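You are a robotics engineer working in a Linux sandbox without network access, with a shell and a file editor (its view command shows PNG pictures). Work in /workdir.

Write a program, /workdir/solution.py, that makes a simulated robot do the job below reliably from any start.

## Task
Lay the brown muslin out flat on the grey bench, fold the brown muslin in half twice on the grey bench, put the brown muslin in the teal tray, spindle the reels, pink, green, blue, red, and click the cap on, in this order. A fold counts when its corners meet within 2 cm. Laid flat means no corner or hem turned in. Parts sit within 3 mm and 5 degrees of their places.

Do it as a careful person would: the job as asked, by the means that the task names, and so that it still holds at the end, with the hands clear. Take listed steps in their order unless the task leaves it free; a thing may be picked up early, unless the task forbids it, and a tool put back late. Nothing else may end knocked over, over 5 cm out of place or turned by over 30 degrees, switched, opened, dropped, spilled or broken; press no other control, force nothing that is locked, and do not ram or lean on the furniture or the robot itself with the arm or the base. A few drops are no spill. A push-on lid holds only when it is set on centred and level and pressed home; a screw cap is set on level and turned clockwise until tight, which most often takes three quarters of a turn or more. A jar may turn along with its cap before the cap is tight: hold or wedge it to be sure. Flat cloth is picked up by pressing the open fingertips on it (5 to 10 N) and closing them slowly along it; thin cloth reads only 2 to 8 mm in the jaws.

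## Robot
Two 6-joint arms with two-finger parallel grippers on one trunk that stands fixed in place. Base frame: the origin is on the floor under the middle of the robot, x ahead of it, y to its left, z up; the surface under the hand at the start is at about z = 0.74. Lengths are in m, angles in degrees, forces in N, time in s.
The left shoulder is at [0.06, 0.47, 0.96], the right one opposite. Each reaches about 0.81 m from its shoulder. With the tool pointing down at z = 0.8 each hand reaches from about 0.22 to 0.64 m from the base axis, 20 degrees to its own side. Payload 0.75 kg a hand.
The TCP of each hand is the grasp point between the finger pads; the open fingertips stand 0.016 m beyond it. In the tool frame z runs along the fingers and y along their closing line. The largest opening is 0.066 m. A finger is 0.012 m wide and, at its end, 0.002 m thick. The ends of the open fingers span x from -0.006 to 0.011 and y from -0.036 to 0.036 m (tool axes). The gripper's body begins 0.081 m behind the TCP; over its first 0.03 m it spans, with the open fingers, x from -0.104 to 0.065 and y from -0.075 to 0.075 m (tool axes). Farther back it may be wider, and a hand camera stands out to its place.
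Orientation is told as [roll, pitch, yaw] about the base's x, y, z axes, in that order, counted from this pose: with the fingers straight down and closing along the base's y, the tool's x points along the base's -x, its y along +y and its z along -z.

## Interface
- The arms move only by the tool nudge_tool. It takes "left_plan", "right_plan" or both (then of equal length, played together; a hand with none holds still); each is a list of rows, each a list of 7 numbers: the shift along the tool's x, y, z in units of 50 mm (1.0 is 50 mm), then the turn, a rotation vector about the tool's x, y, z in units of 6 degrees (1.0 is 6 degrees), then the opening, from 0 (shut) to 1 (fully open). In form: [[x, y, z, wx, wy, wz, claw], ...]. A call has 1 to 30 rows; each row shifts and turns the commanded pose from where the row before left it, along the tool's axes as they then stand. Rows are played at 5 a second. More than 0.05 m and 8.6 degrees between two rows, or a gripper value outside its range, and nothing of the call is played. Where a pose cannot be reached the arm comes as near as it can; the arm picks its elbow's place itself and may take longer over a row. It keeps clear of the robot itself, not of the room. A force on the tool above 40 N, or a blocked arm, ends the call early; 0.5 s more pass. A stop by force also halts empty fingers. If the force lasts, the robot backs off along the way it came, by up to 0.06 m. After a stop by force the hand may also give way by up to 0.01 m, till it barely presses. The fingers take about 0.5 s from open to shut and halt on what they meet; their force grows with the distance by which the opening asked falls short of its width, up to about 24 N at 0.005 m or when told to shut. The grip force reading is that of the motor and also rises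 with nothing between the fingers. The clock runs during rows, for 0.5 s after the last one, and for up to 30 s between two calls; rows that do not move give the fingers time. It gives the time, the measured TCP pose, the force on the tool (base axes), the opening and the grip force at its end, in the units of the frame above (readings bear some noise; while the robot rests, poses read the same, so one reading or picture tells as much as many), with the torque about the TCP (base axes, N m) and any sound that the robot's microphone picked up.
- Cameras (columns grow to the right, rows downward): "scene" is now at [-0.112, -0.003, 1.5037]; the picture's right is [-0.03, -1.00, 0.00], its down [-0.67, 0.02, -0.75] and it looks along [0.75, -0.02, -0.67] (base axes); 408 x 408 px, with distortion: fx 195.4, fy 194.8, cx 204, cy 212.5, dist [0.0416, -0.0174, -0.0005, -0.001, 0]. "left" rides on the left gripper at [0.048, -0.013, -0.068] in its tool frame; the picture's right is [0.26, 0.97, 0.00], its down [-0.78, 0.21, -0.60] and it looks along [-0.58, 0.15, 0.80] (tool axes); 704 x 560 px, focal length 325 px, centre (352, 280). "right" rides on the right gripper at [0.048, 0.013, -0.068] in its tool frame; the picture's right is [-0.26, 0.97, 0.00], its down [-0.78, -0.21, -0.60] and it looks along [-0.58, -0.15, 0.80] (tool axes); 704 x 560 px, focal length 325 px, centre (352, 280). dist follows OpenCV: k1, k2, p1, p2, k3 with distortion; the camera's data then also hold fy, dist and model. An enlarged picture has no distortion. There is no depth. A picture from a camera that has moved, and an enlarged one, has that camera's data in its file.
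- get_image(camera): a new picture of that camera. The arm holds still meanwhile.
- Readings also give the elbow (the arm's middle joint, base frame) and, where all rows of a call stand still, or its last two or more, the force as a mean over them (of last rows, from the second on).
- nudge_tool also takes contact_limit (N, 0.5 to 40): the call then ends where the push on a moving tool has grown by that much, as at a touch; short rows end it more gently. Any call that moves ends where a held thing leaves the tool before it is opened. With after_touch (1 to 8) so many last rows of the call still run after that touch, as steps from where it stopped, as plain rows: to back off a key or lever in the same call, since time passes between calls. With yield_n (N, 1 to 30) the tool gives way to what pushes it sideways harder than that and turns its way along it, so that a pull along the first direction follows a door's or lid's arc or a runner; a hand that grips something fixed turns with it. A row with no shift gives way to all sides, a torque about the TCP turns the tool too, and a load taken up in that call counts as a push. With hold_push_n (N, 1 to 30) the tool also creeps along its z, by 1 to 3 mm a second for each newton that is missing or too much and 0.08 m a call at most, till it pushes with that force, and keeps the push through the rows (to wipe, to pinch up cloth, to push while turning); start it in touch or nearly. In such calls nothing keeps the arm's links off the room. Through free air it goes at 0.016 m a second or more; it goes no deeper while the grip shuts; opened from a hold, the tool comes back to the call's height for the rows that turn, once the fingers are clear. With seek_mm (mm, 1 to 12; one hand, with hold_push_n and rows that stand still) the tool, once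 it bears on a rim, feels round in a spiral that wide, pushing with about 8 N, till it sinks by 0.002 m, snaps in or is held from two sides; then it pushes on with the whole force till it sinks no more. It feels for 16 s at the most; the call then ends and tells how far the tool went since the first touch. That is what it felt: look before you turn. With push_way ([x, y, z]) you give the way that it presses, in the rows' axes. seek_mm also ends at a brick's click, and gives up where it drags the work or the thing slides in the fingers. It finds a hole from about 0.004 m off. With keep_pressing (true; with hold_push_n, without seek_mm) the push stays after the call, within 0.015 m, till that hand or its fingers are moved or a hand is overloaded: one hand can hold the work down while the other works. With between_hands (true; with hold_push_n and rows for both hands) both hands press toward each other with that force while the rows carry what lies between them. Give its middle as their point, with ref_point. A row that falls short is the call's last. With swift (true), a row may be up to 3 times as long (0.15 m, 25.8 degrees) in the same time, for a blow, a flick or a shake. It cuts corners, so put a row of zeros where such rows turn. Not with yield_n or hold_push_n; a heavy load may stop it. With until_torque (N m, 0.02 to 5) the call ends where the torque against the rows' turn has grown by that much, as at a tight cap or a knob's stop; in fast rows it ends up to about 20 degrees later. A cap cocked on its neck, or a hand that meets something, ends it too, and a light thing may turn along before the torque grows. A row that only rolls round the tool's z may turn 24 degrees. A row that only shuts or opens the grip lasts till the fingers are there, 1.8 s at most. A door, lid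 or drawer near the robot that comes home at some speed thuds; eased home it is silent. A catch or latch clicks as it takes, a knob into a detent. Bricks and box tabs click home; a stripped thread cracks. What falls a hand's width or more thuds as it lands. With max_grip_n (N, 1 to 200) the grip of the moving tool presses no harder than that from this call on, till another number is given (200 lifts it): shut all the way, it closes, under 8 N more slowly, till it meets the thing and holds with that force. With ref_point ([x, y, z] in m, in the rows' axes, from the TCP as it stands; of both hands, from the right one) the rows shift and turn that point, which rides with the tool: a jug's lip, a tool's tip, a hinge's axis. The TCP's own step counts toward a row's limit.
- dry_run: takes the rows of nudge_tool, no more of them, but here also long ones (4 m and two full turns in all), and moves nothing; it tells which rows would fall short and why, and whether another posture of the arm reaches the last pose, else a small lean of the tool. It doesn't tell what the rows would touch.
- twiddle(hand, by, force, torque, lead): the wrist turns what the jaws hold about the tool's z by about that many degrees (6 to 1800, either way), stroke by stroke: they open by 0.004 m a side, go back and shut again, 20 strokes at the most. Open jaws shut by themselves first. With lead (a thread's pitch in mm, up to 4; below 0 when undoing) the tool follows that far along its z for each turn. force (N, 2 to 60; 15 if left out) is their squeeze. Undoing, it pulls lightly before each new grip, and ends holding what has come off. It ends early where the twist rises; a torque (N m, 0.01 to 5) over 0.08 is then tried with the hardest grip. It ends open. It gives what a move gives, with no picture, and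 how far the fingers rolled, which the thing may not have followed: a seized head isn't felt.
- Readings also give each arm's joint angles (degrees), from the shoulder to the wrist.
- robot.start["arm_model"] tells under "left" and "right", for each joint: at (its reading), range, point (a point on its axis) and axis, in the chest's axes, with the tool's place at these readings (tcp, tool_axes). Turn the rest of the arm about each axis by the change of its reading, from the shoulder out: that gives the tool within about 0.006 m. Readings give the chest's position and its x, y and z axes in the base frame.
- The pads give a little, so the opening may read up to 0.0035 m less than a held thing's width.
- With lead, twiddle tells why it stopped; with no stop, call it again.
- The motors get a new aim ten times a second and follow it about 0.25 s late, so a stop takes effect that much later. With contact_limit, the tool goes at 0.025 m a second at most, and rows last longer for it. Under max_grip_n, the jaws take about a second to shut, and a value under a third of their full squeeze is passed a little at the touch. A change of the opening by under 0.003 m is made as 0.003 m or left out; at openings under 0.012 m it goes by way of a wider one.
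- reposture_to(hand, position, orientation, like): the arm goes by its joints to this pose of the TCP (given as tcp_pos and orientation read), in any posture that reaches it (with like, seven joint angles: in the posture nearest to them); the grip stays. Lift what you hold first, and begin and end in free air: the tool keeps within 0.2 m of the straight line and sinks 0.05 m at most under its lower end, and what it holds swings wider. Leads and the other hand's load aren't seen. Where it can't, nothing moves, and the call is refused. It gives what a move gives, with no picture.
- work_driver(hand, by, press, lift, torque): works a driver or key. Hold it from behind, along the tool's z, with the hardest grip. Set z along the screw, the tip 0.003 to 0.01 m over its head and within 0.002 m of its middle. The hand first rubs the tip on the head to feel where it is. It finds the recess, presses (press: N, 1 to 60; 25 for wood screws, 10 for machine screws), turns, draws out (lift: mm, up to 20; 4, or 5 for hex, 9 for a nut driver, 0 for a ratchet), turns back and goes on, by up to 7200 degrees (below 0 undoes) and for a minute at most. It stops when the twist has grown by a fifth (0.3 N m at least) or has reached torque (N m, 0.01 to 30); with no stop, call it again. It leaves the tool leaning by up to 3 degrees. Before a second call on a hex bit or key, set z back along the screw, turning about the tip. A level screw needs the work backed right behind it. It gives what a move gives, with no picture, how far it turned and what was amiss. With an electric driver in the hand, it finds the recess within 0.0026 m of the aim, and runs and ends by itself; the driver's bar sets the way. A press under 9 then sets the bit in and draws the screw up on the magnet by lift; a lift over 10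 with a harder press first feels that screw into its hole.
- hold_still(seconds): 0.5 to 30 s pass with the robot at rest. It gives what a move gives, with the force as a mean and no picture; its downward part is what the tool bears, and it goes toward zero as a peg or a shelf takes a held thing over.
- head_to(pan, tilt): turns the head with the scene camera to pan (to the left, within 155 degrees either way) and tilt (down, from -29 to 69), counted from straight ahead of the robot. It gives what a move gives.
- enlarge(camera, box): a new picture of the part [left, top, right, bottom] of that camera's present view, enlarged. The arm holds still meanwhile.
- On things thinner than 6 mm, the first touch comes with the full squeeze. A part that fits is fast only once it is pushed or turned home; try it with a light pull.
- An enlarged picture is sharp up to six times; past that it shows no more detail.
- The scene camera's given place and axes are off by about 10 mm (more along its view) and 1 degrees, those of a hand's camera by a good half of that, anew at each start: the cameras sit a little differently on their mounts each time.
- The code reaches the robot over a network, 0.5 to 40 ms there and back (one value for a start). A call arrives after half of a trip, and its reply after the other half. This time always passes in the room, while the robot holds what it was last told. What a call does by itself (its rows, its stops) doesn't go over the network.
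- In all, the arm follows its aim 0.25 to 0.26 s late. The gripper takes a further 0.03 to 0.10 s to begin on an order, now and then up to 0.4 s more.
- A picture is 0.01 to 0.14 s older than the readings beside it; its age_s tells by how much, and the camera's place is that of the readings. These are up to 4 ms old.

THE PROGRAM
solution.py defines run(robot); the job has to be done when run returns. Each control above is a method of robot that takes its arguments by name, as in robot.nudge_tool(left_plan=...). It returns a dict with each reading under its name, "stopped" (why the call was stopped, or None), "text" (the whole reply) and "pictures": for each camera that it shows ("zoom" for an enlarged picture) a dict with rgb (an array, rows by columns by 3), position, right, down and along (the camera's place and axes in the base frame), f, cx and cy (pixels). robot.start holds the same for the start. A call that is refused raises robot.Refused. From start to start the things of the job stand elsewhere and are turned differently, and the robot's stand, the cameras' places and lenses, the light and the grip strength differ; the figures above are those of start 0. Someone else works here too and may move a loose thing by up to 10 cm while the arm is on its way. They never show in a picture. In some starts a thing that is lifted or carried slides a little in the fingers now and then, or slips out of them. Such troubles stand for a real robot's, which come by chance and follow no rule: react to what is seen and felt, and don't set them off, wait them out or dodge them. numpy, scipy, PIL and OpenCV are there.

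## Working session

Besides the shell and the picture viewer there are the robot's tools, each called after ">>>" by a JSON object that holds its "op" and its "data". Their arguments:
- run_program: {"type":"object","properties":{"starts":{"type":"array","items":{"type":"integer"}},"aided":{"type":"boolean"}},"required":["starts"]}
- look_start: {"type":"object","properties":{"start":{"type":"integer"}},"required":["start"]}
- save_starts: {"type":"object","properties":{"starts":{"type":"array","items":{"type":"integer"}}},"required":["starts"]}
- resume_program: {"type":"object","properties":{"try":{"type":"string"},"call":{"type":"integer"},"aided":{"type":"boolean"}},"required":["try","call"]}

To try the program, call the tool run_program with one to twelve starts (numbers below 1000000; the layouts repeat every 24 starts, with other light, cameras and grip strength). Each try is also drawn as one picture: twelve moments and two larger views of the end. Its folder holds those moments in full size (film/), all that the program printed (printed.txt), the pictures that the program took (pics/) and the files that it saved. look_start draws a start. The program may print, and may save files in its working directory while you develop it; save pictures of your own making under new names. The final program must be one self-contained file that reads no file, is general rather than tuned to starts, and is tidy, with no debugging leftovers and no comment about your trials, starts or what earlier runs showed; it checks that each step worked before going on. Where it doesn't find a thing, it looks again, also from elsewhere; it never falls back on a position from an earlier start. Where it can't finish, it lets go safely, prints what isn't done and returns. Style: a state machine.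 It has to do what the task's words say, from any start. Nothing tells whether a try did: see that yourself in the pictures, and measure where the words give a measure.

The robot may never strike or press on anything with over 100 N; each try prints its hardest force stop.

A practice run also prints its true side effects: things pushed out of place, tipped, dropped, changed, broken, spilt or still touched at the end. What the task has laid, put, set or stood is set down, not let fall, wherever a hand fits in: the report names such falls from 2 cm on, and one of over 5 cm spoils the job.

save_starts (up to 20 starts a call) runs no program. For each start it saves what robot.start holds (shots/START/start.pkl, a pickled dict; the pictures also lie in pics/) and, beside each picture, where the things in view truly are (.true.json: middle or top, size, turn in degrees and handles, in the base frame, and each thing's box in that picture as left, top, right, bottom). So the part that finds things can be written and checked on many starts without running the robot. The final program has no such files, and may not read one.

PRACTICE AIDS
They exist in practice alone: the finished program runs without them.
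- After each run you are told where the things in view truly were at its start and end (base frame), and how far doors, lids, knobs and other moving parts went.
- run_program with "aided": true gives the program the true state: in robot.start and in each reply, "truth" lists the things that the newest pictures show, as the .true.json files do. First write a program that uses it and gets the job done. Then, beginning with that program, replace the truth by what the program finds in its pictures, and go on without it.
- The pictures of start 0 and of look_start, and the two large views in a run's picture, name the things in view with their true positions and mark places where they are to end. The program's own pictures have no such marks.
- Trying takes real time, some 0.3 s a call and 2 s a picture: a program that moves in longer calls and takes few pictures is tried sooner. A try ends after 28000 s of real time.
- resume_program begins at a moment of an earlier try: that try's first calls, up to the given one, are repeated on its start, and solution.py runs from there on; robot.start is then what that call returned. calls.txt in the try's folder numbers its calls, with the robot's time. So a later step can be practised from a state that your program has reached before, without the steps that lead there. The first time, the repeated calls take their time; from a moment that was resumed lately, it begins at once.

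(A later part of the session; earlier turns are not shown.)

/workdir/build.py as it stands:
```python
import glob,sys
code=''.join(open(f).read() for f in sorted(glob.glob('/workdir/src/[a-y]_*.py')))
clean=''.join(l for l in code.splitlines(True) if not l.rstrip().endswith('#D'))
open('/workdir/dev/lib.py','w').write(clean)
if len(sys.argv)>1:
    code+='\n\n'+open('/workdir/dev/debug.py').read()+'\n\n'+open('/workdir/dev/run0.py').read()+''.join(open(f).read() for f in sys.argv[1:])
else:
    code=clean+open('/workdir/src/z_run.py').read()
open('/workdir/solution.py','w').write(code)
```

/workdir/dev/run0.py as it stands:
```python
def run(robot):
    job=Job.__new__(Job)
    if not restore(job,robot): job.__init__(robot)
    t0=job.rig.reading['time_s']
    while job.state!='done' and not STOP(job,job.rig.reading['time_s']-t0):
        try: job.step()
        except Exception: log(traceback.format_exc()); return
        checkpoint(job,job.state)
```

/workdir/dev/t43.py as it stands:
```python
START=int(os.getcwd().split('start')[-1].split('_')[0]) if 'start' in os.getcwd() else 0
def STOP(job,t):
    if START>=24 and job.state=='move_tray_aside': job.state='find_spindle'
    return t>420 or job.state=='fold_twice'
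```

```bash
cd /workdir && cat src/a_geometry.py
```

```text
"""Lay the muslin flat, fold it twice, put it in the tray, spindle the four reels and click the cap on."""
import contextlib
import copy
import itertools
from collections import namedtuple

import cv2
import numpy as np
from scipy.optimize import least_squares
from scipy.spatial.transform import Rotation

cv2.setNumThreads(1)

# ---------------------------------------------------------------- the robot and the things of the job

HANDS = ("left", "right")
OTHER = {"left": "right", "right": "left"}
SIDE = {"left": 1.0, "right": -1.0}
UP = np.array([0.0, 0.0, 1.0])
FINGERS_DOWN = np.diag([-1.0, 1.0, -1.0])
FULL_OPENING = 0.066
ELBOW_ROOM = 0.045                              # how far sideways an elbow may swing behind its shoulder
FINGERTIP = np.array([0.0034, 0.0, 0.015])      # middle of the fingers' end, tool frame
FINGERTIP_HALF_WIDTH = 0.005
# Outline edges of the finger on the tool's +y side with the jaws shut: back, tip and inner edge.
FINGER_EDGES = np.array([[[0.00812, 0.00124, 0.0164], [0.01425, 0.01506, -0.0146]],
                         [[0.00800, -0.00005, 0.0153], [-0.00160, -0.00032, 0.0147]],
                         [[-0.00104, -0.00026, 0.0164], [-0.01607, 0.00395, -0.0246]]])

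BENCH_Z = 0.74
BOARD_SIZE = np.array([0.30, 0.19])
BOARD_Z = BENCH_Z + 0.009
TRAY_SIZE, TRAY_HEIGHT, TRAY_FLOOR = 0.25, 0.03, 0.005
TRAY_WITHIN_REACH = 0.34                        # x of the tray's middle, when both hands are to reach into it
REEL_RADIUS = {"pink": 0.028, "green": 0.026, "blue": 0.024, "red": 0.022}   # in spindling order
REEL_HEIGHT, REEL_BORE = 0.022, 0.0047
CAP_RADIUS, CAP_HEIGHT, CAP_BORE = 0.011, 0.017, 0.004
SPINDLE_HEIGHT, ROD_RADIUS = 0.112, 0.0035
SPINDLE_FOOT_HEIGHT, SPINDLE_FOOT_RADIUS = 0.012, 0.042
CLOTH_SIDE = 0.352


class Trouble(Exception):
    """A step did not work; the state machine decides how to go on."""


# ---------------------------------------------------------------- geometry

def norm(v):
    return float(np.linalg.norm(v))


def unit(v):
    v = np.asarray(v, float)
    return v / np.maximum(np.linalg.norm(v, axis=-1, keepdims=True), 1e-12)


def perp(v):
    """A plane vector turned a quarter turn anticlockwise."""
    v = np.asarray(v, float)
    return np.stack([-v[..., 1], v[..., 0]], -1)


def heading(v):
    return float(np.degrees(np.arctan2(v[1], v[0])))


def toward(degrees):
    return np.array([np.cos(np.radians(degrees)), np.sin(np.radians(degrees))])


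def wrap(degrees, period=360.0):
    return (degrees + period / 2) % period - period / 2


def at_height(xy, z):
    xy = np.asarray(xy, float)[..., :2]
    return np.concatenate([xy, np.broadcast_to(z, xy.shape[:-1])[..., None]], -1)


def turn(rotvec):
    return Rotation.from_rotvec(rotvec).as_matrix()


def rotvec_of(matrix):
    return Rotation.from_matrix(matrix).as_rotvec()


def angle_between(a, b):
    return float(np.degrees(np.arccos(np.clip(unit(a) @ unit(b), -1, 1))))


def turn_onto(a, b):
    """The shortest rotation that takes direction a to direction b."""
    return turn(unit(np.cross(a, b)) * np.radians(angle_between(a, b)))


def pointing(yaw, lean=0.0, lean_to=None):
    """Fingers down and turned by yaw, then leaned so that they point toward the heading lean_to."""
    axis = at_height(-perp(toward(yaw if lean_to is None else lean_to)), 0.0)
    return turn(axis * np.radians(lean)) @ turn(UP * np.radians(yaw)) @ FINGERS_DOWN


def rectangle(centre, size, yaw):
    """The four corners, anticlockwise."""
    u = toward(yaw)
    half = np.array([[1, 1], [-1, 1], [-1, -1], [1, -1]]) * np.asarray(size) / 2
    return np.asarray(centre)[:2] + half @ np.array([u, perp(u)])


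class View:
    """A pinhole picture with the camera's place in the base frame."""

    def __init__(self, picture):
        self.rgb = picture["rgb"]
        self.place = np.array(picture["position"], float)
        u, _, vt = np.linalg.svd(np.array([picture["right"], picture["down"], picture["along"]], float).T)
        self.axes = u @ vt
        self.focal = np.array([picture["f"], picture.get("fy", picture["f"])], float)
        self.centre = np.array([picture["cx"], picture["cy"]], float) - 0.5
        self.size = np.array(self.rgb.shape[1::-1])
        self.grey = None        # the colour of the bench to this camera

    def moved(self, place, axes):
        view = copy.copy(self)
        view.place, view.axes = place, axes
        return view

    def depth(self, points):
        return (np.asarray(points) - self.place) @ self.axes[:, 2]

    def project(self, points):
        local = (np.asarray(points, float) - self.place) @ self.axes
        return local[..., :2] / np.maximum(local[..., 2:], 1e-3) * self.focal + self.centre

    def sees(self, points, margin=2):
        uv = self.project(points)
        return (self.depth(points) > 0.02) & np.all((uv >= margin) & (uv <= self.size - 1 - margin), -1)

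    def ray(self, uv):
        return unit(at_height((np.asarray(uv, float) - self.centre) / self.focal, 1.0) @ self.axes.T)

    def on_plane(self, uv, point, normal):
        ray = self.ray(uv)
        return self.place + ray * ((np.asarray(point) - self.place) @ normal / (ray @ normal))[..., None]

    def on_level(self, uv, z):
        return self.on_plane(uv, UP * z, UP)


def triangulate(views, pixels):
    """The point nearest to the rays through the pixels, and its largest distance from them."""
    across = [np.eye(3) - np.outer(v.ray(uv), v.ray(uv)) for v, uv in zip(views, pixels)]
    point = np.linalg.solve(sum(across), sum(a @ v.place for a, v in zip(across, views)))
    return point, max(norm(a @ (point - v.place)) for a, v in zip(across, views))


class Arm:
    """Reach of one arm, and the difference between its read and its true pose.

    errors holds six joint offsets, the shift and tilt of the arm's base, and the shift and turn
    of the hand camera on its mount."""

    ERROR_SPREAD = np.r_[np.radians([1.2, 0.5, 0.5, 4.0, 2.0, 2.5]), [0.005] * 3, np.radians([0.3] * 2),
                         [0.007] * 3, np.radians([0.6] * 3)]
    JOINT_STIFFNESS = np.array([43.0, 200.0, 170.0, 10.0, 37.0, 10.0])      # N m per radian

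    def __init__(self, hand, start):
        model = start["arm_model"][hand]
        points = np.array(model["point"]) + start["chest position"]
        self.shoulder = points[1]
        self.upper, self.fore = norm(points[3] - points[1]), norm(points[5] - points[3])
        self.hand = norm(np.array(model["tcp"]) + start["chest position"] - points[5])
        upper_lean = angle_between(points[3] - points[1], UP) * np.sign(
            (points[3] - points[1])[:2] @ (points[5] - points[1])[:2])
        self.upper_limit = upper_lean + model["range"][1][1] - model["at"][1]
        place, axes = read_pose(start, hand)
        camera = View(start["pictures"][hand])
        self.mount = axes.T @ (camera.place - place), axes.T @ camera.axes
        self.errors = np.zeros(len(self.ERROR_SPREAD))

    def joints(self, place, axes):
        """Points and axes of the six joints for a pose, and how far it stays inside the arm's limits (degrees)."""
        wrist = place - self.hand * axes[:, 2]
        span = wrist - self.shoulder
        out = at_height(unit(span[:2]), 0.0)
        length = np.clip(norm(span), 0.05, self.upper + self.fore - 1e-6)
        bend = np.arccos(np.clip((self.upper ** 2 + length ** 2 - self.fore ** 2) / (2 * self.upper * length), -1, 1))
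        lean = np.arctan2(norm(span[:2]), span[2]) - bend
        elbow = self.shoulder + self.upper * (np.sin(lean) * out + np.cos(lean) * UP)
        fore, pitch = unit(wrist - elbow), np.cross(UP, out)
        wrist_axis = unit(np.cross(fore, axes[:, 2]))
        wrist_bend = angle_between(fore, axes[:, 2])
        spare = min(np.degrees(bend) - 9, self.upper_limit - np.degrees(lean) - 2, wrist_bend - 10, 122 - wrist_bend,
                    100 - angle_between(pitch, wrist_axis), 168 - angle_between(wrist_axis, axes[:, 1]),
                    np.degrees(lean) + 20, 200 * (ELBOW_ROOM - abs(elbow[1] - self.shoulder[1]) * (lean < 0)))
        return (np.array([self.shoulder, self.shoulder, elbow, wrist, wrist, wrist]),
                np.array([UP, pitch, pitch, fore, wrist_axis, axes[:, 2]]), spare)

    def error_motion(self, points, axes, errors):
        """Rotation and shift from read to true, for one or many postures."""
        rotation, shift = turn([errors[9], errors[10], 0.0]), errors[6:9]
        shift = shift + self.shoulder - rotation @ self.shoulder
        for k in range(6):
            joint, point = turn(axes[..., k, :] * errors[k]), points[..., k, :, None]
            shift = shift + (rotation @ (point - joint @ point))[..., 0]
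            rotation = rotation @ joint
        return rotation, shift

    def true_pose(self, place, axes):
        rotation, shift = self.error_motion(*self.joints(place, axes)[:2], self.errors)
        return rotation @ place + shift, rotation @ axes

    def pose_to_read(self, place, axes):
        read = place, axes
        for _ in range(3):
            rotation, shift = self.error_motion(*self.joints(*read)[:2], self.errors)
            read = rotation.T @ (place - shift), rotation.T @ axes
        return read

    def camera_mount(self, errors=None):
        errors = self.errors if errors is None else errors
        return self.mount[0] + errors[11:14], self.mount[1] @ turn(errors[14:17])

    def spare(self, place, axes):
        return self.joints(*self.pose_to_read(place, axes))[2]

    def pressing_pose(self, place, axes, force):
        """Where to send the soft arm so that it stays at this pose and bears on what it touches with that force."""
        points, ways, _ = self.joints(place, axes)
        return self.turned((place, axes), np.cross(ways, place + axes @ FINGERTIP - points) @ force / self.JOINT_STIFFNESS)

    def dead_band(self, place):
        """How far friction lets each joint trail its command; at the shoulder it grows with the load."""
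        return np.radians([0.12, 0.25 + 1.1 * norm((place - self.shoulder)[:2]), 0.41, 0.23, 0.25, 0.13])

    def turned(self, pose, turns):
        """The pose after small turns of the joints."""
        points, ways, _ = self.joints(*pose)
        return pose[0] + turns @ np.cross(ways, pose[0] - points), turn(turns @ ways) @ pose[1]

    def turns_between(self, pose, other):
        """The turns of the joints that lead from one pose to another nearby."""
        points, ways, _ = self.joints(*pose)
        return np.linalg.lstsq(np.c_[np.cross(ways, pose[0] - points), ways].T,
                               np.r_[other[0] - pose[0], rotvec_of(other[1] @ pose[1].T)], rcond=1e-3)[0]

    def heading_to(self, place):
        return heading(np.asarray(place)[:2] - self.shoulder[:2])

    def reaches(self, tip, axes):
        place = tip - axes @ FINGERTIP
        return self.joints(place, axes)[2] > -8 and self.spare(place, axes) > 0

    def leaned_to_reach(self, tip, axes, most=90):
        """These axes, leaned from or toward the shoulder just far enough for the fingertips to reach tip, or None."""
        pivot = at_height(-perp(toward(self.heading_to(tip))), 0.0)
        sense = 1 if norm((tip - self.shoulder)[:2]) > 0.3 else -1
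        for lean in sense * np.arange(0, most + 1, 3):
            leaned = turn(pivot * np.radians(lean)) @ axes
            if self.reaches(tip, leaned):
                return leaned
        return None

    def level_grip(self, tip, yaw, least=0.0):
        """The most upright axes of that yaw that put both fingertips level at tip, or None."""
        if abs(wrap(yaw - self.heading_to(tip))) <= 125:
            for lean in np.arange(least, 40, 3):
                if all(self.reaches(tip + UP * rise, pointing(yaw, lean)) for rise in (-0.015, 0.02)):
                    return pointing(yaw, lean)
        return None


def tip_pose(tip, axes):
    return np.asarray(tip, float) - axes @ FINGERTIP, axes


def lean_of(axes):
    return angle_between(axes[:, 2], -UP)


def yaw_of(axes):
    return heading(-perp(axes[:2, 1]))


def hand_points(hand, opening):
    """Points on the fingers, and on the body and camera of a hand, in its tool frame."""
    back = np.arange(0.0, 0.09, 0.008)
    fingers = [np.c_[x + slope * back, side * (opening / 2 + 0.002 + thick * back), 0.015 - back]
               for x, slope in ((-0.002, -0.37), (0.003, 0.0), (0.008, 0.2)) for side in (1, -1) for thick in (0.0, 0.45)]
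    body = np.stack(np.meshgrid(np.linspace(-0.104, 0.065, 12), np.linspace(-0.075, 0.075, 11), [-0.081, -0.11, -0.14]), -1)
    lens = np.array([[0.26 * SIDE[hand], 0.97, 0.0], [-0.78, 0.21 * SIDE[hand], -0.6], [-0.58, 0.15 * SIDE[hand], 0.8]])
    cube = np.stack(np.meshgrid([-0.022, 0, 0.022], [-0.022, 0, 0.022], [0.0, -0.03]), -1).reshape(-1, 3) @ lens
    return np.concatenate(fingers), np.r_[body.reshape(-1, 3), cube + [0.048, -0.013 * SIDE[hand], -0.068]]


def clearance(hand, pose, opening, posts):
    """The least distance from a hand to the posts (x, y, radius, top), and from its body to the bench."""
    fingers, body = (pose[0] + points @ pose[1].T for points in hand_points(hand, opening))
    points, least = np.r_[fingers, body], body[:, 2].min() - BENCH_Z
    for x, y, radius, top in posts:
        aside, above = np.hypot(points[:, 0] - x, points[:, 1] - y) - radius, points[:, 2] - top
        least = min(least, np.min(np.hypot(np.maximum(aside, 0), np.maximum(above, 0)) + np.minimum(np.maximum(aside, above), 0)))
    return least


def hands_apart(poses):
    """The least distance between the bodies of both hands at these poses."""
    left, right = (poses[h][0] + hand_points(h, 0.0)[1] * [1.0, 1.2, 1.0] @ poses[h][1].T for h in HANDS)
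    return np.linalg.norm(left[:, None] - right, axis=-1).min()


def read_pose(reading, hand):
    axes = Rotation.from_euler("xyz", reading[hand + "_orientation"], degrees=True).as_matrix() @ FINGERS_DOWN
    return np.array(reading[hand + "_tcp_pos"], float), axes
```

```bash
cd /workdir && python build.py dev/t43.py && python -c "import ast;ast.parse(open('solution.py').read())"
```

```text
(no output)
```

>>> {"op": "run_program", "data": {"starts": [0,1,2,7,12,3,24,25,26,27,36,31], "aided": true}}

```text
start 0: the program ran to its end; ended at 518 s after 300 calls; force stops 0; side effects: ck tray was pushed out of place; picture: runs/114_start0/film.png
truly, at the start (base frame, m): brown muslin middle [0.532, -0.039, 0.761], its own corners [[0.489, -0.046, 0.741], [0.537, -0.135, 0.744], [0.537, 0.036, 0.764], [0.536, 0.086, 0.741]], 18% lying open; grey bench top [0.68, 0.035, 0.74], turned -90.0 degrees; tray top [0.504, 0.28, 0.745], turned -84.0 degrees; pink lace reel middle [0.429, -0.33, 0.76], turned 25.0 degrees; green lace reel middle [0.359, -0.155, 0.756], turned -7.0 degrees; blue lace reel middle [0.46, -0.222, 0.76], turned -90.0 degrees; red lace reel middle [0.305, -0.319, 0.756], turned -143.0 degrees; wooden end cap middle [0.639, -0.286, 0.748], turned 97.0 degrees; small project board middle [0.47, -0.27, 0.744], turned -90.0 degrees; teal tray middle [0.504, 0.28, 0.755], turned -84.0 degrees; reel spindle middle [0.56, -0.245, 0.805], turned -90.0 degrees
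truly, at the end (base frame, m): brown muslin middle [0.544, 0.11, 0.746], its own corners [[0.397, 0.005, 0.742], [0.567, 0.043, 0.749], [0.402, 0.176, 0.741], [0.531, 0.295, 0.741]], 48% lying open; grey bench top [0.68, 0.035, 0.74], turned -90.0 degrees; tray top [0.414, 0.573, 0.745], turned -90.0 degrees; pink lace reel middle [0.429, -0.33, 0.76], turned 25.0 degrees; green lace reel middle [0.359, -0.155, 0.756], turned -7.0 degrees; blue lace reel middle [0.46, -0.222, 0.76], turned -90.0 degrees; red lace reel middle [0.305, -0.319, 0.756], turned -143.0 degrees; teal tray middle [0.414, 0.573, 0.755], turned -90.0 degrees; small project board middle [0.47, -0.27, 0.744], turned -90.0 degrees; reel spindle middle [0.56, -0.245, 0.805], turned -90.0 degrees; yellow t-shirt middle [0.643, 0.55, 0.772], its own corners (two of the hem, then the upper outer ends) [[0.564, 0.545, 0.741], [0.636, 0.553, 0.741], [0.692, 0.451, 0.741], [0.588, 0.626, 0.741]], the middle of its top edge [0.727, 0.527, 0.745], 20% lying open

start 1: the program ran to its end; ended at 424 s after 264 calls; force stops 0; side effects: ck tray was pushed out of place; picture: runs/114_start1/film.png
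truly, at the start (base frame, m): brown muslin middle [0.48, 0.016, 0.76], its own corners [[0.443, -0.01, 0.741], [0.496, -0.1, 0.745], [0.476, 0.095, 0.772], [0.447, 0.132, 0.742]], 20% lying open; grey bench top [0.68, 0.035, 0.74], turned -90.0 degrees; tray top [0.506, 0.293, 0.745], turned -91.0 degrees; pink lace reel middle [0.473, -0.341, 0.76], turned 76.0 degrees; green lace reel middle [0.354, -0.195, 0.76], turned -47.0 degrees; blue lace reel middle [0.304, -0.316, 0.756], turned -174.0 degrees; red lace reel middle [0.383, -0.383, 0.756], turned 93.0 degrees; wooden end cap middle [0.519, -0.163, 0.751], turned 178.0 degrees; small project board middle [0.47, -0.27, 0.744], turned -90.0 degrees; reel spindle middle [0.56, -0.245, 0.805], turned -90.0 degrees; teal tray middle [0.506, 0.293, 0.755], turned -91.0 degrees
truly, at the end (base frame, m): brown muslin middle [0.512, 0.117, 0.744], its own corners [[0.361, -0.065, 0.741], [0.37, 0.269, 0.743], [0.586, 0.218, 0.751], [0.556, -0.039, 0.742]], 73% lying open; grey bench top [0.68, 0.035, 0.74], turned -90.0 degrees; tray top [0.418, 0.571, 0.745], turned -90.0 degrees; pink lace reel middle [0.473, -0.341, 0.76], turned 76.0 degrees; green lace reel middle [0.354, -0.195, 0.76], turned -47.0 degrees; blue lace reel middle [0.304, -0.316, 0.756], turned -174.0 degrees; red lace reel middle [0.383, -0.383, 0.756], turned 93.0 degrees; wooden end cap middle [0.519, -0.163, 0.751], turned 178.0 degrees; teal tray middle [0.418, 0.571, 0.755], turned -90.0 degrees; small project board middle [0.47, -0.27, 0.744], turned -90.0 degrees; reel spindle middle [0.56, -0.245, 0.805], turned -90.0 degrees; yellow t-shirt middle [0.643, 0.55, 0.772], its own corners (two of the hem, then the upper outer ends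) [[0.564, 0.545, 0.741], [0.636, 0.553, 0.741], [0.692, 0.451, 0.741], [0.588, 0.626, 0.741]], the middle of its top edge [0.727, 0.527, 0.745], 20% lying open

start 2: the program ran to its end; ended at 448 s after 261 calls; force stops 0; side effects: ck tray was pushed out of place; picture: runs/114_start2/film.png
truly, at the start (base frame, m): brown muslin middle [0.5, 0.065, 0.762], its own corners [[0.459, 0.047, 0.741], [0.488, -0.045, 0.751], [0.482, 0.107, 0.779], [0.511, 0.212, 0.774]], 21% lying open; grey bench top [0.63, 0.085, 0.74], turned -90.0 degrees; tray top [0.396, 0.291, 0.745], turned -95.0 degrees; pink lace reel middle [0.44, -0.332, 0.757], turned -127.0 degrees; green lace reel middle [0.287, -0.113, 0.757], turned -53.0 degrees; blue lace reel middle [0.394, -0.2, 0.76], turned -176.0 degrees; red lace reel middle [0.303, -0.245, 0.76], turned 113.0 degrees; wooden end cap middle [0.625, -0.27, 0.751], turned -59.0 degrees; small project board middle [0.42, -0.22, 0.744], turned -90.0 degrees; reel spindle middle [0.51, -0.195, 0.805], turned -90.0 degrees; teal tray middle [0.396, 0.291, 0.755], turned -95.0 degrees
truly, at the end (base frame, m): brown muslin middle [0.401, 0.244, 0.758], its own corners [[0.38, 0.319, 0.741], [0.377, 0.099, 0.772], [0.408, 0.203, 0.741], [0.467, 0.368, 0.741]], 29% lying open; grey bench top [0.63, 0.085, 0.74], turned -90.0 degrees; tray top [0.368, 0.628, 0.745], turned -89.0 degrees; pink lace reel middle [0.44, -0.332, 0.757], turned -127.0 degrees; green lace reel middle [0.287, -0.113, 0.757], turned -53.0 degrees; blue lace reel middle [0.394, -0.2, 0.76], turned -176.0 degrees; red lace reel middle [0.303, -0.245, 0.76], turned 113.0 degrees; wooden end cap middle [0.625, -0.27, 0.751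], turned -59.0 degrees; teal tray middle [0.368, 0.628, 0.755], turned -89.0 degrees; small project board middle [0.42, -0.22, 0.744], turned -90.0 degrees; reel spindle middle [0.51, -0.195, 0.805], turned -90.0 degrees; yellow t-shirt middle [0.595, 0.611, 0.769], its own corners (two of the hem, then the upper outer ends) [[0.514, 0.597, 0.742], [0.586, 0.604, 0.741], [0.642, 0.501, 0.741], [0.555, 0.702, 0.741]], the middle of its top edge [0.677, 0.577, 0.745], 21% lying open

start 7: the program ran to its end; ended at 455 s after 272 calls; force stops 0; side effects: ck tray was pushed out of place; picture: runs/114_start7/film.png
truly, at the start (base frame, m): brown muslin middle [0.558, -0.026, 0.764], its own corners [[0.521, -0.032, 0.741], [0.589, -0.116, 0.747], [0.533, 0.034, 0.784], [0.508, 0.091, 0.741]], 18% lying open; grey bench top [0.68, 0.035, 0.74], turned -90.0 degrees; tray top [0.477, 0.278, 0.745], turned -99.0 degrees; pink lace reel middle [0.453, -0.347, 0.76], turned 80.0 degrees; green lace reel middle [0.328, -0.155, 0.756], turned -33.0 degrees; blue lace reel middle [0.612, -0.324, 0.76], turned 91.0 degrees; red lace reel middle [0.31, -0.372, 0.757], turned 111.0 degrees; wooden end cap middle [0.449, -0.158, 0.748], turned -96.0 degrees; small project board middle [0.47, -0.27, 0.744], turned -90.0 degrees; reel spindle middle [0.56, -0.245, 0.805], turned -90.0 degrees; teal tray middle [0.477, 0.278, 0.755], turned -99.0 degrees
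truly, at the end (base frame, m): brown muslin middle [0.428, 0.117, 0.742], its own corners [[0.64, 0.249, 0.741], [0.551, -0.085, 0.741], [0.324, -0.019, 0.741], [0.296, 0.324, 0.742]], 90% lying open; grey bench top [0.68, 0.035, 0.74], turned -90.0 degrees; tray top [0.422, 0.571, 0.745], turned -90.0 degrees; pink lace reel middle [0.453, -0.347, 0.76], turned 80.0 degrees; green lace reel middle [0.328, -0.155, 0.756], turned -33.0 degrees; blue lace reel middle [0.612, -0.324, 0.76], turned 91.0 degrees; red lace reel middle [0.31, -0.372, 0.757], turned 111.0 degrees; wooden end cap middle [0.449, -0.158, 0.748], turned -96.0 degrees; teal tray middle [0.422, 0.571, 0.755], turned -90.0 degrees; small project board middle [0.47, -0.27, 0.744], turned -90.0 degrees; reel spindle middle [0.56, -0.245, 0.805], turned -90.0 degrees; yellow t-shirt middle [0.643, 0.55, 0.772], its own corners (two of the hem, then the upper outer ends) [[0.564, 0.546, 0.741], [0.636, 0.553, 0.741], [0.692, 0.451, 0.741], [0.588, 0.627, 0.741]], the middle of its top edge [0.727, 0.527, 0.745], 20% lying open

start 12: the program ran to its end; ended at 466 s after 273 calls; force stops 0; side effects: ck tray was pushed out of place; picture: runs/114_start12/film.png
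truly, at the start (base frame, m): brown muslin middle [0.494, 0.033, 0.765], its own corners [[0.455, 0.028, 0.743], [0.511, -0.055, 0.751], [0.499, 0.109, 0.772], [0.479, 0.162, 0.741]], 17% lying open; grey bench top [0.63, 0.085, 0.74], turned -90.0 degrees; tray top [0.469, 0.299, 0.745], turned -88.0 degrees; pink lace reel middle [0.295, -0.105, 0.756], turned 167.0 degrees; green lace reel middle [0.37, -0.334, 0.756], turned 179.0 degrees; blue lace reel middle [0.344, -0.193, 0.76], turned -66.0 degrees; red lace reel middle [0.32, -0.268, 0.76], turned -90.0 degrees; wooden end cap middle [0.37, -0.09, 0.749], turned -159.0 degrees; small project board middle [0.42, -0.22, 0.744], turned -90.0 degrees; reel spindle middle [0.51, -0.195, 0.805], turned -90.0 degrees; teal tray middle [0.469, 0.299, 0.755], turned -88.0 degrees
truly, at the end (base frame, m): brown muslin middle [0.398, 0.124, 0.741], its own corners [[0.549, -0.073, 0.741], [0.219, -0.024, 0.719], [0.249, 0.32, 0.741], [0.595, 0.275, 0.741]], 99% lying open; grey bench top [0.63, 0.085, 0.74], turned -90.0 degrees; tray top [0.367, 0.621, 0.745], turned -90.0 degrees; pink lace reel middle [0.295, -0.105, 0.756], turned 167.0 degrees; green lace reel middle [0.37, -0.334, 0.756], turned 179.0 degrees; blue lace reel middle [0.344, -0.193, 0.76], turned -66.0 degrees; red lace reel middle [0.32, -0.268, 0.76], turned -90.0 degrees; wooden end cap middle [0.382, -0.091, 0.749], turned 114.0 degrees; teal tray middle [0.367, 0.621, 0.755], turned -90.0 degrees; small project board middle [0.42, -0.22, 0.744], turned -90.0 degrees; reel spindle middle [0.51, -0.195, 0.805], turned -90.0 degrees; yellow t-shirt middle [0.593, 0.6, 0.772], its own corners (two of the hem, then the upper outer ends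) [[0.514, 0.596, 0.741], [0.586, 0.603, 0.741], [0.642, 0.501, 0.741], [0.538, 0.676, 0.741]], the middle of its top edge [0.677, 0.577, 0.745], 20% lying open

start 3: the program ran to its end; ended at 449 s after 286 calls; force stops 0; side effects: ck tray was pushed out of place; picture: runs/114_start3/film.png
truly, at the start (base frame, m): brown muslin middle [0.53, 0.102, 0.764], its own corners [[0.491, 0.093, 0.741], [0.502, 0.006, 0.745], [0.496, 0.15, 0.789], [0.52, 0.244, 0.746]], 19% lying open; tray top [0.429, 0.311, 0.745], turned -101.0 degrees; pink lace reel middle [0.403, -0.218, 0.76], turned -4.0 degrees; green lace reel middle [0.301, -0.189, 0.76], turned -166.0 degrees; blue lace reel middle [0.389, -0.111, 0.757], turned -77.0 degrees; red lace reel middle [0.415, -0.324, 0.757], turned 7.0 degrees; wooden end cap middle [0.52, -0.285, 0.757], turned -90.0 degrees; small project board middle [0.42, -0.22, 0.744], turned -90.0 degrees; reel spindle middle [0.51, -0.195, 0.805], turned -90.0 degrees; teal tray middle [0.429, 0.311, 0.755], turned -101.0 degrees
truly, at the end (base frame, m): brown muslin middle [0.324, 0.105, 0.742], its own corners [[0.256, -0.08, 0.741], [0.243, -0.07, 0.741], [0.238, 0.284, 0.742], [0.24, 0.278, 0.741]], 50% lying open; grey bench top [0.63, 0.085, 0.74], turned -90.0 degrees; tray top [0.363, 0.622, 0.745], turned -89.0 degrees; pink lace reel middle [0.403, -0.218, 0.76], turned -4.0 degrees; green lace reel middle [0.301, -0.189, 0.76], turned -166.0 degrees; blue lace reel middle [0.389, -0.111, 0.757], turned -77.0 degrees; red lace reel middle [0.415, -0.324, 0.757], turned 7.0 degrees; teal tray middle [0.363, 0.622, 0.755], turned -89.0 degrees; small project board middle [0.42, -0.22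, 0.744], turned -90.0 degrees; reel spindle middle [0.51, -0.195, 0.805], turned -90.0 degrees; yellow t-shirt middle [0.593, 0.599, 0.772], its own corners (two of the hem, then the upper outer ends) [[0.514, 0.595, 0.741], [0.586, 0.603, 0.741], [0.642, 0.501, 0.741], [0.538, 0.676, 0.741]], the middle of its top edge [0.677, 0.577, 0.745], 20% lying open

start 24: the program ran to its end; ended at 362 s after 271 calls; force stops 2, the hardest at 44 N; side effects: none; picture: runs/114_start24/film.png
truly, at the start (base frame, m): brown muslin middle [0.532, -0.039, 0.761], its own corners [[0.489, -0.046, 0.741], [0.537, -0.135, 0.744], [0.537, 0.036, 0.764], [0.536, 0.086, 0.741]], 18% lying open; grey bench top [0.68, 0.035, 0.74], turned -90.0 degrees; tray top [0.504, 0.28, 0.745], turned -84.0 degrees; pink lace reel middle [0.429, -0.33, 0.76], turned 25.0 degrees; green lace reel middle [0.359, -0.155, 0.756], turned -7.0 degrees; blue lace reel middle [0.46, -0.222, 0.76], turned -90.0 degrees; red lace reel middle [0.305, -0.319, 0.756], turned -143.0 degrees; wooden end cap middle [0.639, -0.286, 0.748], turned 97.0 degrees; small project board middle [0.47, -0.27, 0.744], turned -90.0 degrees; reel spindle middle [0.56, -0.245, 0.805], turned -90.0 degrees
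truly, at the end (base frame, m): brown muslin middle [0.532, -0.039, 0.761], its own corners [[0.489, -0.046, 0.741], [0.537, -0.135, 0.744], [0.537, 0.036, 0.764], [0.536, 0.086, 0.741]], 18% lying open; grey bench top [0.68, 0.035, 0.74], turned -90.0 degrees; tray top [0.504, 0.28, 0.745], turned -84.0 degrees; pink lace reel middle [0.565, -0.245, 0.774], turned 123.0 degrees; green lace reel middle [0.564, -0.245, 0.796], turned -28.0 degrees; blue lace reel middle [0.564, -0.245, 0.818], turned -111.0 degrees; red lace reel middle [0.564, -0.245, 0.84], turned -148.0 degrees; wooden end cap middle [0.564, -0.246, 0.861], turned 147.0 degrees; small project board middle [0.471, -0.269, 0.744], turned -90.0 degrees; reel spindle middle [0.564, -0.246, 0.805], turned -86.0 degrees; teal tray middle [0.504, 0.28, 0.755], turned -84.0 degrees; yellow t-shirt middle [0.643, 0.549, 0.772], its own corners (two of the hem, then the upper outer ends) [[0.564, 0.545, 0.741], [0.636, 0.553, 0.741], [0.692, 0.451, 0.741], [0.588, 0.626, 0.741]], the middle of its top edge [0.727, 0.527, 0.745], 20% lying open

start 25: the program crashed; ended at 313 s after 197 calls; force stops 1, the hardest at 40 N; side effects: none; picture: runs/114_start25/film.png
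truly, at the start (base frame, m): brown muslin middle [0.48, 0.016, 0.76], its own corners [[0.443, -0.01, 0.741], [0.496, -0.1, 0.745], [0.476, 0.095, 0.772], [0.447, 0.132, 0.742]], 20% lying open; grey bench top [0.68, 0.035, 0.74], turned -90.0 degrees; tray top [0.506, 0.293, 0.745], turned -91.0 degrees; pink lace reel middle [0.473, -0.341, 0.76], turned 76.0 degrees; green lace reel middle [0.354, -0.195, 0.76], turned -47.0 degrees; blue lace reel middle [0.304, -0.316, 0.756], turned -174.0 degrees; red lace reel middle [0.383, -0.383, 0.756], turned 93.0 degrees; wooden end cap middle [0.519, -0.163, 0.751], turned 178.0 degrees; small project board middle [0.47, -0.27, 0.744], turned -90.0 degrees; reel spindle middle [0.56, -0.245, 0.805], turned -90.0 degrees
truly, at the end (base frame, m): brown muslin middle [0.48, 0.016, 0.76], its own corners [[0.443, -0.01, 0.741], [0.496, -0.1, 0.745], [0.476, 0.095, 0.772], [0.447, 0.132, 0.742]], 20% lying open; grey bench top [0.68, 0.035, 0.74], turned -90.0 degrees; tray top [0.506, 0.293, 0.745], turned -91.0 degrees; pink lace reel middle [0.579, -0.239, 0.774], turned 109.0 degrees; green lace reel middle [0.58, -0.239, 0.796], turned -51.0 degrees; blue lace reel middle [0.58, -0.239, 0.818], turned -170.0 degrees; red lace reel middle [0.417, -0.128, 0.751], turned 32.0 degrees; wooden end cap middle [0.519, -0.163, 0.751], turned 178.0 degrees; small project board middle [0.474, -0.268, 0.744], turned -90.0 degrees; reel spindle middle [0.579, -0.239, 0.805], turned -81.0 degrees; teal tray middle [0.506, 0.293, 0.755], turned -91.0 degrees; yellow t-shirt middle [0.643, 0.549, 0.772], its own corners (two of the hem, then the upper outer ends) [[0.564, 0.545, 0.741], [0.636, 0.553, 0.741], [0.692, 0.451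, 0.741], [0.588, 0.626, 0.741]], the middle of its top edge [0.727, 0.527, 0.745], 20% lying open
Traceback (most recent call last):
  File "solution.py", line 2352, in run
    checkpoint(job,job.state)
    ~~~~~~~~~~^^^^^^^^^^^^^^^
  File "solution.py", line 2288, in checkpoint
    f=open(f'ck_{rig.ncall:04d}_{name}.pkl','wb'); _P(f).dump((dict(job.__dict__),TRUTH)); f.close(); rig.robot=robot
                                                   ~~~~~~~~~~^^^^^^^^^^^^^^^^^^^^^^^^^^^^
  File "solution.py", line 2297, in reducer_override
    import copyreg; return copyreg._reconstructor,(t,object,None),o.__dict__
                                                                  ^^^^^^^^^^
AttributeError: 'Lie' object has no attribute '__dict__'. Did you mean: '__dir__'?

start 26: the program ran to its end; ended at 421 s after 332 calls; force stops 1, the hardest at 44 N; side effects: none; picture: runs/114_start26/film.png
truly, at the start (base frame, m): brown muslin middle [0.5, 0.064, 0.762], its own corners [[0.459, 0.047, 0.741], [0.488, -0.046, 0.751], [0.482, 0.107, 0.779], [0.511, 0.212, 0.774]], 21% lying open; grey bench top [0.63, 0.085, 0.74], turned -90.0 degrees; tray top [0.396, 0.29, 0.745], turned -95.0 degrees; pink lace reel middle [0.44, -0.332, 0.757], turned -127.0 degrees; green lace reel middle [0.287, -0.113, 0.757], turned -53.0 degrees; blue lace reel middle [0.394, -0.2, 0.76], turned -176.0 degrees; red lace reel middle [0.303, -0.245, 0.76], turned 113.0 degrees; wooden end cap middle [0.625, -0.27, 0.751], turned -59.0 degrees; small project board middle [0.42, -0.22, 0.744], turned -90.0 degrees; reel spindle middle [0.51, -0.195, 0.805], turned -90.0 degrees; teal tray middle [0.396, 0.29, 0.755], turned -95.0 degrees
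truly, at the end (base frame, m): brown muslin middle [0.488, 0.083, 0.761], its own corners [[0.449, 0.069, 0.741], [0.425, 0.055, 0.741], [0.502, 0.122, 0.773], [0.51, 0.212, 0.774]], 19% lying open; grey bench top [0.63, 0.085, 0.74], turned -90.0 degrees; tray top [0.396, 0.29, 0.745], turned -95.0 degrees; pink lace reel middle [0.392, -0.015, 0.774], turned 4.0 degrees; green lace reel middle [0.392, -0.016, 0.796], turned -33.0 degrees; blue lace reel middle [0.393, -0.015, 0.818], turned -85.0 degrees; red lace reel middle [0.393, -0.016, 0.84], turned -154.0 degrees; wooden end cap middle [0.448, 0.019, 0.761], turned 106.0 degrees; teal tray middle [0.396, 0.29, 0.755], turned -95.0 degrees; yellow t-shirt middle [0.593, 0.599, 0.772], its own corners (two of the hem, then the upper outer ends) [[0.514, 0.595, 0.741], [0.586, 0.603, 0.741], [0.642, 0.501, 0.741], [0.538, 0.676, 0.741]], the middle of its top edge [0.677, 0.577, 0.745], 20% lying open; small project board middle [0.343, -0.096, 0.744], turned -73.0 degrees

start 27: the program ran to its end; ended at 445 s after 353 calls; force stops 2, the hardest at 43 N; side effects: none; picture: runs/114_start27/film.png
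truly, at the start (base frame, m): brown muslin middle [0.53, 0.102, 0.764], its own corners [[0.491, 0.093, 0.741], [0.502, 0.006, 0.745], [0.496, 0.15, 0.789], [0.52, 0.244, 0.746]], 19% lying open; grey bench top [0.63, 0.085, 0.74], turned -90.0 degrees; tray top [0.429, 0.311, 0.745], turned -101.0 degrees; pink lace reel middle [0.403, -0.218, 0.76], turned -4.0 degrees; green lace reel middle [0.301, -0.189, 0.76], turned -166.0 degrees; blue lace reel middle [0.389, -0.111, 0.757], turned -77.0 degrees; red lace reel middle [0.415, -0.324, 0.757], turned 7.0 degrees; wooden end cap middle [0.52, -0.285, 0.757], turned -90.0 degrees; small project board middle [0.42, -0.22, 0.744], turned -90.0 degrees; reel spindle middle [0.51, -0.195, 0.805], turned -90.0 degrees; teal tray middle [0.429, 0.311, 0.755], turned -101.0 degrees
truly, at the end (base frame, m): brown muslin middle [0.53, 0.102, 0.764], its own corners [[0.491, 0.093, 0.741], [0.502, 0.006, 0.745], [0.496, 0.15, 0.789], [0.52, 0.244, 0.746]], 19% lying open; grey bench top [0.63, 0.085, 0.74], turned -90.0 degrees; tray top [0.429, 0.311, 0.745], turned -101.0 degrees; pink lace reel middle [0.519, -0.188, 0.774], turned 47.0 degrees; green lace reel middle [0.519, -0.188, 0.796], turned 176.0 degrees; blue lace reel middle [0.518, -0.189, 0.818], turned -91.0 degrees; red lace reel middle [0.519, -0.189, 0.84], turned 16.0 degrees; wooden end cap middle [0.518, -0.188, 0.861], turned -171.0 degrees; reel spindle middle [0.518, -0.188, 0.805], turned -91.0 degrees; small project board middle [0.422, -0.218, 0.744], turned -90.0 degrees; teal tray middle [0.429, 0.311, 0.755], turned -101.0 degrees; yellow t-shirt middle [0.593, 0.599, 0.772], its own corners (two of the hem, then the upper outer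 ends) [[0.514, 0.595, 0.741], [0.586, 0.603, 0.741], [0.642, 0.501, 0.741], [0.538, 0.676, 0.741]], the middle of its top edge [0.677, 0.577, 0.745], 20% lying open

start 36: the program ran to its end; ended at 357 s after 285 calls; force stops 0; side effects: none; picture: runs/114_start36/film.png
truly, at the start (base frame, m): brown muslin middle [0.494, 0.033, 0.765], its own corners [[0.455, 0.028, 0.743], [0.511, -0.055, 0.751], [0.499, 0.109, 0.772], [0.479, 0.162, 0.741]], 17% lying open; grey bench top [0.63, 0.085, 0.74], turned -90.0 degrees; tray top [0.469, 0.299, 0.745], turned -88.0 degrees; pink lace reel middle [0.295, -0.105, 0.756], turned 167.0 degrees; green lace reel middle [0.37, -0.334, 0.756], turned 179.0 degrees; blue lace reel middle [0.344, -0.193, 0.76], turned -66.0 degrees; red lace reel middle [0.32, -0.268, 0.76], turned -90.0 degrees; wooden end cap middle [0.37, -0.09, 0.749], turned -159.0 degrees; small project board middle [0.42, -0.22, 0.744], turned -90.0 degrees; reel spindle middle [0.51, -0.195, 0.805], turned -90.0 degrees; teal tray middle [0.469, 0.299, 0.755], turned -88.0 degrees
truly, at the end (base frame, m): brown muslin middle [0.494, 0.033, 0.765], its own corners [[0.455, 0.028, 0.743], [0.511, -0.055, 0.751], [0.499, 0.109, 0.772], [0.479, 0.162, 0.741]], 17% lying open; grey bench top [0.63, 0.085, 0.74], turned -90.0 degrees; tray top [0.469, 0.299, 0.745], turned -88.0 degrees; pink lace reel middle [0.514, -0.192, 0.774], turned 138.0 degrees; green lace reel middle [0.514, -0.192, 0.796], turned -174.0 degrees; blue lace reel middle [0.514, -0.192, 0.818], turned -76.0 degrees; red lace reel middle [0.514, -0.192, 0.84], turned -104.0 degrees; wooden end cap middle [0.514, -0.192, 0.861], turned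 -85.0 degrees; small project board middle [0.422, -0.219, 0.744], turned -90.0 degrees; reel spindle middle [0.514, -0.192, 0.805], turned -90.0 degrees; teal tray middle [0.469, 0.299, 0.755], turned -88.0 degrees; yellow t-shirt middle [0.593, 0.599, 0.772], its own corners (two of the hem, then the upper outer ends) [[0.514, 0.595, 0.741], [0.586, 0.603, 0.741], [0.642, 0.501, 0.741], [0.538, 0.676, 0.741]], the middle of its top edge [0.677, 0.577, 0.745], 20% lying open

start 31: the program ran to its end; ended at 341 s after 265 calls; force stops 2, the hardest at 45 N; side effects: none; picture: runs/114_start31/film.png
truly, at the start (base frame, m): brown muslin middle [0.558, -0.026, 0.764], its own corners [[0.521, -0.032, 0.741], [0.589, -0.116, 0.747], [0.533, 0.034, 0.784], [0.508, 0.091, 0.741]], 18% lying open; grey bench top [0.68, 0.035, 0.74], turned -90.0 degrees; tray top [0.477, 0.278, 0.745], turned -99.0 degrees; pink lace reel middle [0.453, -0.347, 0.76], turned 80.0 degrees; green lace reel middle [0.328, -0.155, 0.756], turned -33.0 degrees; blue lace reel middle [0.612, -0.324, 0.76], turned 91.0 degrees; red lace reel middle [0.31, -0.372, 0.757], turned 111.0 degrees; wooden end cap middle [0.449, -0.158, 0.748], turned -96.0 degrees; small project board middle [0.47, -0.27, 0.744], turned -90.0 degrees; reel spindle middle [0.56, -0.245, 0.805], turned -90.0 degrees; teal tray middle [0.477, 0.278, 0.755], turned -99.0 degrees
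truly, at the end (base frame, m): brown muslin middle [0.558, -0.026, 0.764], its own corners [[0.521, -0.032, 0.741], [0.589, -0.116, 0.747], [0.533, 0.034, 0.784], [0.508, 0.091, 0.741]], 18% lying open; grey bench top [0.68, 0.035, 0.74], turned -90.0 degrees; tray top [0.477, 0.278, 0.745], turned -99.0 degrees; pink lace reel middle [0.565, -0.243, 0.774], turned 89.0 degrees; green lace reel middle [0.564, -0.243, 0.796], turned -59.0 degrees; blue lace reel middle [0.564, -0.243, 0.818], turned 101.0 degrees; red lace reel middle [0.564, -0.243, 0.84], turned 126.0 degrees; wooden end cap middle [0.574, -0.231, 0.862], turned -51.0 degrees; small project board middle [0.472, -0.269, 0.744], turned -90.0 degrees; reel spindle middle [0.564, -0.243, 0.805], turned -89.0 degrees; teal tray middle [0.477, 0.278, 0.755], turned -99.0 degrees; yellow t-shirt middle [0.643, 0.549, 0.772], its own corners (two of the hem, then the upper outer ends) [[0.564, 0.545, 0.741], [0.636, 0.553, 0.741], [0.692, 0.451, 0.741], [0.588, 0.626, 0.741]], the middle of its top edge [0.727, 0.527, 0.745], 20% lying open
```

```bash
cd /workdir && cat runs/114_start36/log.txt | cut -c1-420
```

```text
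{'left': 0.9180327868852459, 'right': 0.9210526315789473, 'scene': 0.8571428571428571} [ 0.42116075 -0.22136134 -0.12495127] [0.47000966 0.29886871 1.79089324] [ 2.31338464e-01 -6.24327787e-01 -8.49540451e-05]
== checkpoint 45 move_tray_aside 66.0
   tip [0.5106, -0.1969, 0.8613] 0.43
== checkpoint 49 thread_reel 75.5
   lie [0.2962, -0.1057, 0.7572] [-0.0, 0.19, 0.98] 0.96 0.93
  pick pink yaw 58 lean 11 True
   hover [-0.3, 0.2, -0.1] 0.96
   gripped [63 t91.4] right tip[0.2957, -0.1066, 0.7543] lean11 F[-2.6, -3.8, 1.7] w0.0538
   in hand [2.1, 0.0, 11.9] [-0.001, 0.001, -1.0] 0.99 was [2.8, 0.0, 12.1]
   over [2.0, -0.7, 1.9]
   entered 0.1 [72 t101.1] right tip[0.5114, -0.1978, 0.8693] lean1 F[-2.3, -3.3, 14.0] w0.0534
   felt -87.3 [73 t111.6] right tip[0.5078, -0.1964, 0.7818] lean2 F[1.0, -0.3, 0.2] w0.0534 time_s: 111.6 | left_tcp_pos: [0.3046, 0.5014, 1.0347] | left_orientation: [-0.7, 0.6, 0.0] | left_contact_force: [-0.6, 0.3, 0.6] | left_mean force: [-0.29, -0.17, -0.03] | left_torque: [0.0, 0.0, 0.0] | left_opening: 0.0659 | left_grip_force: 0.0 | left_joint angles: [-7.8, -20.6, 0.0, 115.8, 0.6, 85.5, -7.9] | left_elbow: 
   in hand [1.1, 0.0, 11.8] [-0.004, 0.001, -1.0] 0.89 was [2.1, 0.0, 11.9]
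   seated 1.8 [80 t116.0] right tip[0.509, -0.1972, 0.7709] lean1 F[-4.8, -1.4, 25.2] w0.0534
== checkpoint 82 check_reel 119.1
   tip [0.5122, -0.1953, 0.8592] 0.65
   threaded pink [0.5, 1.1, 1.6] 1.2 0.91
== checkpoint 86 thread_reel 121.6
   lie [0.3701, -0.3356, 0.7576] [-0.05, -0.11, 0.99] 0.78 0.93
  pick green yaw 24 lean 7 True
   hover [0.2, 0.9, -1.4] 0.97
   gripped [98 t135.9] right tip[0.3677, -0.3355, 0.7531] lean7 F[-1.4, 0.2, 0.4] w0.0523
   in hand [1.9, 0.1, 11.9] [0.003, -0.111, -0.994] 0.94 was [0.4, 0.0, 12.2]
   over [1.1, 0.3, 1.5]
   entered -8.4 [107 t144.9] right tip[0.5096, -0.1967, 0.8587] lean6 F[0.4, 0.7, 2.3] w0.0519
   in hand [1.8, 0.1, 11.8] [0.008, -0.111, -0.994] 0.85 was [1.9, 0.1, 11.9]
   seated 3.4 [114 t150.5] right tip[0.5123, -0.1953, 0.7924] lean6 F[-12.1, -8.5, 24.3] w0.0519
== checkpoint 116 check_reel 153.1
   tip [0.5128, -0.1946, 0.8599] 0.57
   threaded green [1.0, 0.6, 4.4] 0.4 0.86
== checkpoint 120 thread_reel 155.6
   lie [0.3456, -0.1939, 0.7604] [-0.01, -0.01, 1.0] 0.94 0.94
  pick blue yaw 44 lean 1 True
   hover [-0.4, 0.4, 0.1] 0.96
   gripped [131 t169.2] right tip[0.3461, -0.1939, 0.7594] lean1 F[-1.0, -1.0, 8.2] w0.046
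   in hand [3.4, -0.1, 13.8] [-0.007, 0.002, -1.0] 1.0 was [3.7, 0.0, 13.9]
   over [0.4, 0.2, 0.1]
   entered -9.1 [136 t175.2] right tip[0.5133, -0.1941, 0.8606] lean0 F[-0.5, -0.7, 2.2] w0.046
   in hand [3.9, -0.1, 13.5] [-0.076, 0.01, -0.997] 0.82 was [3.4, -0.1, 13.8]
   seated 3.4 [143 t180.8] right tip[0.5145, -0.1934, 0.8169] lean5 F[-8.4, -5.3, 21.5] w0.046
== checkpoint 145 check_reel 183.2
   tip [0.5136, -0.1944, 0.8601] 0.71
   threaded blue [1.1, 0.4, 3.8] 0.6 0.93
== checkpoint 149 thread_reel 185.7
   lie [0.3216, -0.2688, 0.7603] [-0.01, -0.0, 1.0] 0.99 0.92
  pick red yaw 38 lean 0 True
   hover [-0.1, 0.5, -0.3] 1.0
   gripped [161 t200.0] right tip[0.32, -0.2689, 0.7581] lean0 F[-0.2, -0.4, 5.5] w0.0425
   STOP 163 stopped in row 8 (right hand): the held thing left the tool; the commanded pose is now the measured one
TROUBLE thread_reel the red part slipped out of the fingers
== checkpoint 165 check_reel 207.1
   tip [0.5139, -0.1942, 0.8601] 0.74
== checkpoint 169 thread_reel 210.3
   lie [0.4389, -0.2229, 0.7603] [-0.01, -0.0, 1.0] 0.98 0.93
  pick red yaw 33 lean 20 True
   hover [-0.6, 0.5, 0.2] 0.95
   gripped [183 t226.5] right tip[0.4424, -0.2199, 0.7606] lean21 F[-1.0, -0.5, 0.9] w0.0417
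   in hand [5.5, -0.1, 13.2] [-0.35, 0.005, -0.937] 0.95 was [7.9, 0.0, 13.3]
   over [-1.0, 0.6, 0.3]
   entered 1.8 [192 t236.0] right tip[0.5183, -0.1903, 0.872] lean22 F[-4.0, -2.7, 15.0] w0.0417
   STOP 193 stopped in row 4 (right hand): it sank and bears again, or is held from two sides; the commanded pose is now the measured one
   felt -30.7 [193 t240.4] right tip[0.5166, -0.192, 0.8395] lean23 F[-1.7, -2.1, 2.6] w0.0417 time_s: 240.4 | left_tcp_pos: [0.3045, 0.5018, 1.0343] | left_orientation: [-0.7, 0.7, 0.0] | left_contact_force: [-0.5, 0.4, -0.8] | left_mean force: [-0.05, -0.01, 0.02] | left_torque: [-0.02, 0.0, 0.01] | left_opening: 0.0659 | left_grip_force: 0.0 | left_joint angles: [-7.9, -20.5, 0.0, 115.8, 0.6, 85.5, -7.9] | left_el
   in hand [5.7, -0.1, 12.9] [-0.394, 0.007, -0.919] 0.86 was [5.5, -0.1, 13.2]
   seated 3.1 [200 t245.0] right tip[0.5176, -0.1914, 0.8392] lean24 F[-4.4, -3.2, 16.3] w0.0417
== checkpoint 202 check_reel 247.2
   tip [0.5152, -0.1934, 0.86] 0.64
   threaded red [1.4, 0.8, 3.3] 0.7 0.96
== checkpoint 206 put_cap_on 250.1
   lie [0.3719, -0.0901, 0.752] [-0.1, -0.1, 0.99] 0.94 0.91
  pick cap yaw 21 lean 27 False
   hover [-0.1, -0.2, -0.1] 0.97
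   gripped [219 t266.2] right tip[0.3668, -0.0911, 0.7469] lean27 F[3.3, 3.2, -0.3] w0.0211
   STOP 221 stopped in row 19 (right hand): the held thing left the tool; the commanded pose is now the measured one
TROUBLE put_cap_on a hand did not get to its goal (stopped in row 19 (right hand): the held thing left the tool; the commanded pose is now the measured one)
== checkpoint 226 check_cap 280.4
== checkpoint 226 put_cap_on 280.4
   lie [0.2787, -0.0352, 0.7537] [-0.82, 0.57, 0.01] 0.81 0.9
  pick cap yaw -32 lean 30 False
   hover [0.2, -0.2, -0.0] 1.0
   gripped [245 t306.6] right tip[0.2758, -0.033, 0.7467] lean30 F[-1.0, -1.8, 1.3] w0.0207
   set down cap lean 40 [252 t317.1] right tip[0.3545, -0.0718, 0.7464] lean40 F[-0.9, -2.3, 5.4] w0.0207
== checkpoint 254 put_cap_on 319.3
   lie [0.3511, -0.0703, 0.7499] [-0.0, -0.0, 1.0] 0.94 0.91
  pick cap yaw 54 lean 0 True
   hover [-0.0, 0.6, -0.5] 1.0
   gripped [268 t338.1] right tip[0.3527, -0.0706, 0.7443] lean1 F[0.1, 0.7, 5.5] w0.0207
   in hand [4.7, 0.2, 7.8] [0.091, 0.016, -0.996] 0.85 was [3.7, 0.0, 9.8]
   over [-0.9, 1.1, 1.0]
   STOP 277 stopped in row 4 (right hand): it sank and bears again, or is held from two sides; the commanded pose is now the measured one
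   felt -7.7 [277 t349.7] right tip[0.5162, -0.1922, 0.8536] lean5 F[-3.3, -3.1, 2.1] w0.0207 time_s: 349.7 | left_tcp_pos: [0.3045, 0.5018, 1.0343] | left_orientation: [-0.7, 0.7, 0.0] | left_contact_force: [-0.3, -0.8, 0.7] | left_mean force: [0.1, 0.03, -0.01] | left_torque: [-0.01, -0.01, -0.03] | left_opening: 0.0659 | left_grip_force: 0.1 | left_joint angles: [-7.9, -20.5, 0.0, 115.8, 0.6, 85.5, -7.9] | left_el
   in hand [5.3, -0.1, 6.6] [0.015, 0.015, -1.0] 1.0 was [4.7, 0.2, 7.8]
   cap bottom -6.4
== checkpoint 280 check_cap 351.8
== checkpoint 285 done 356.5
```

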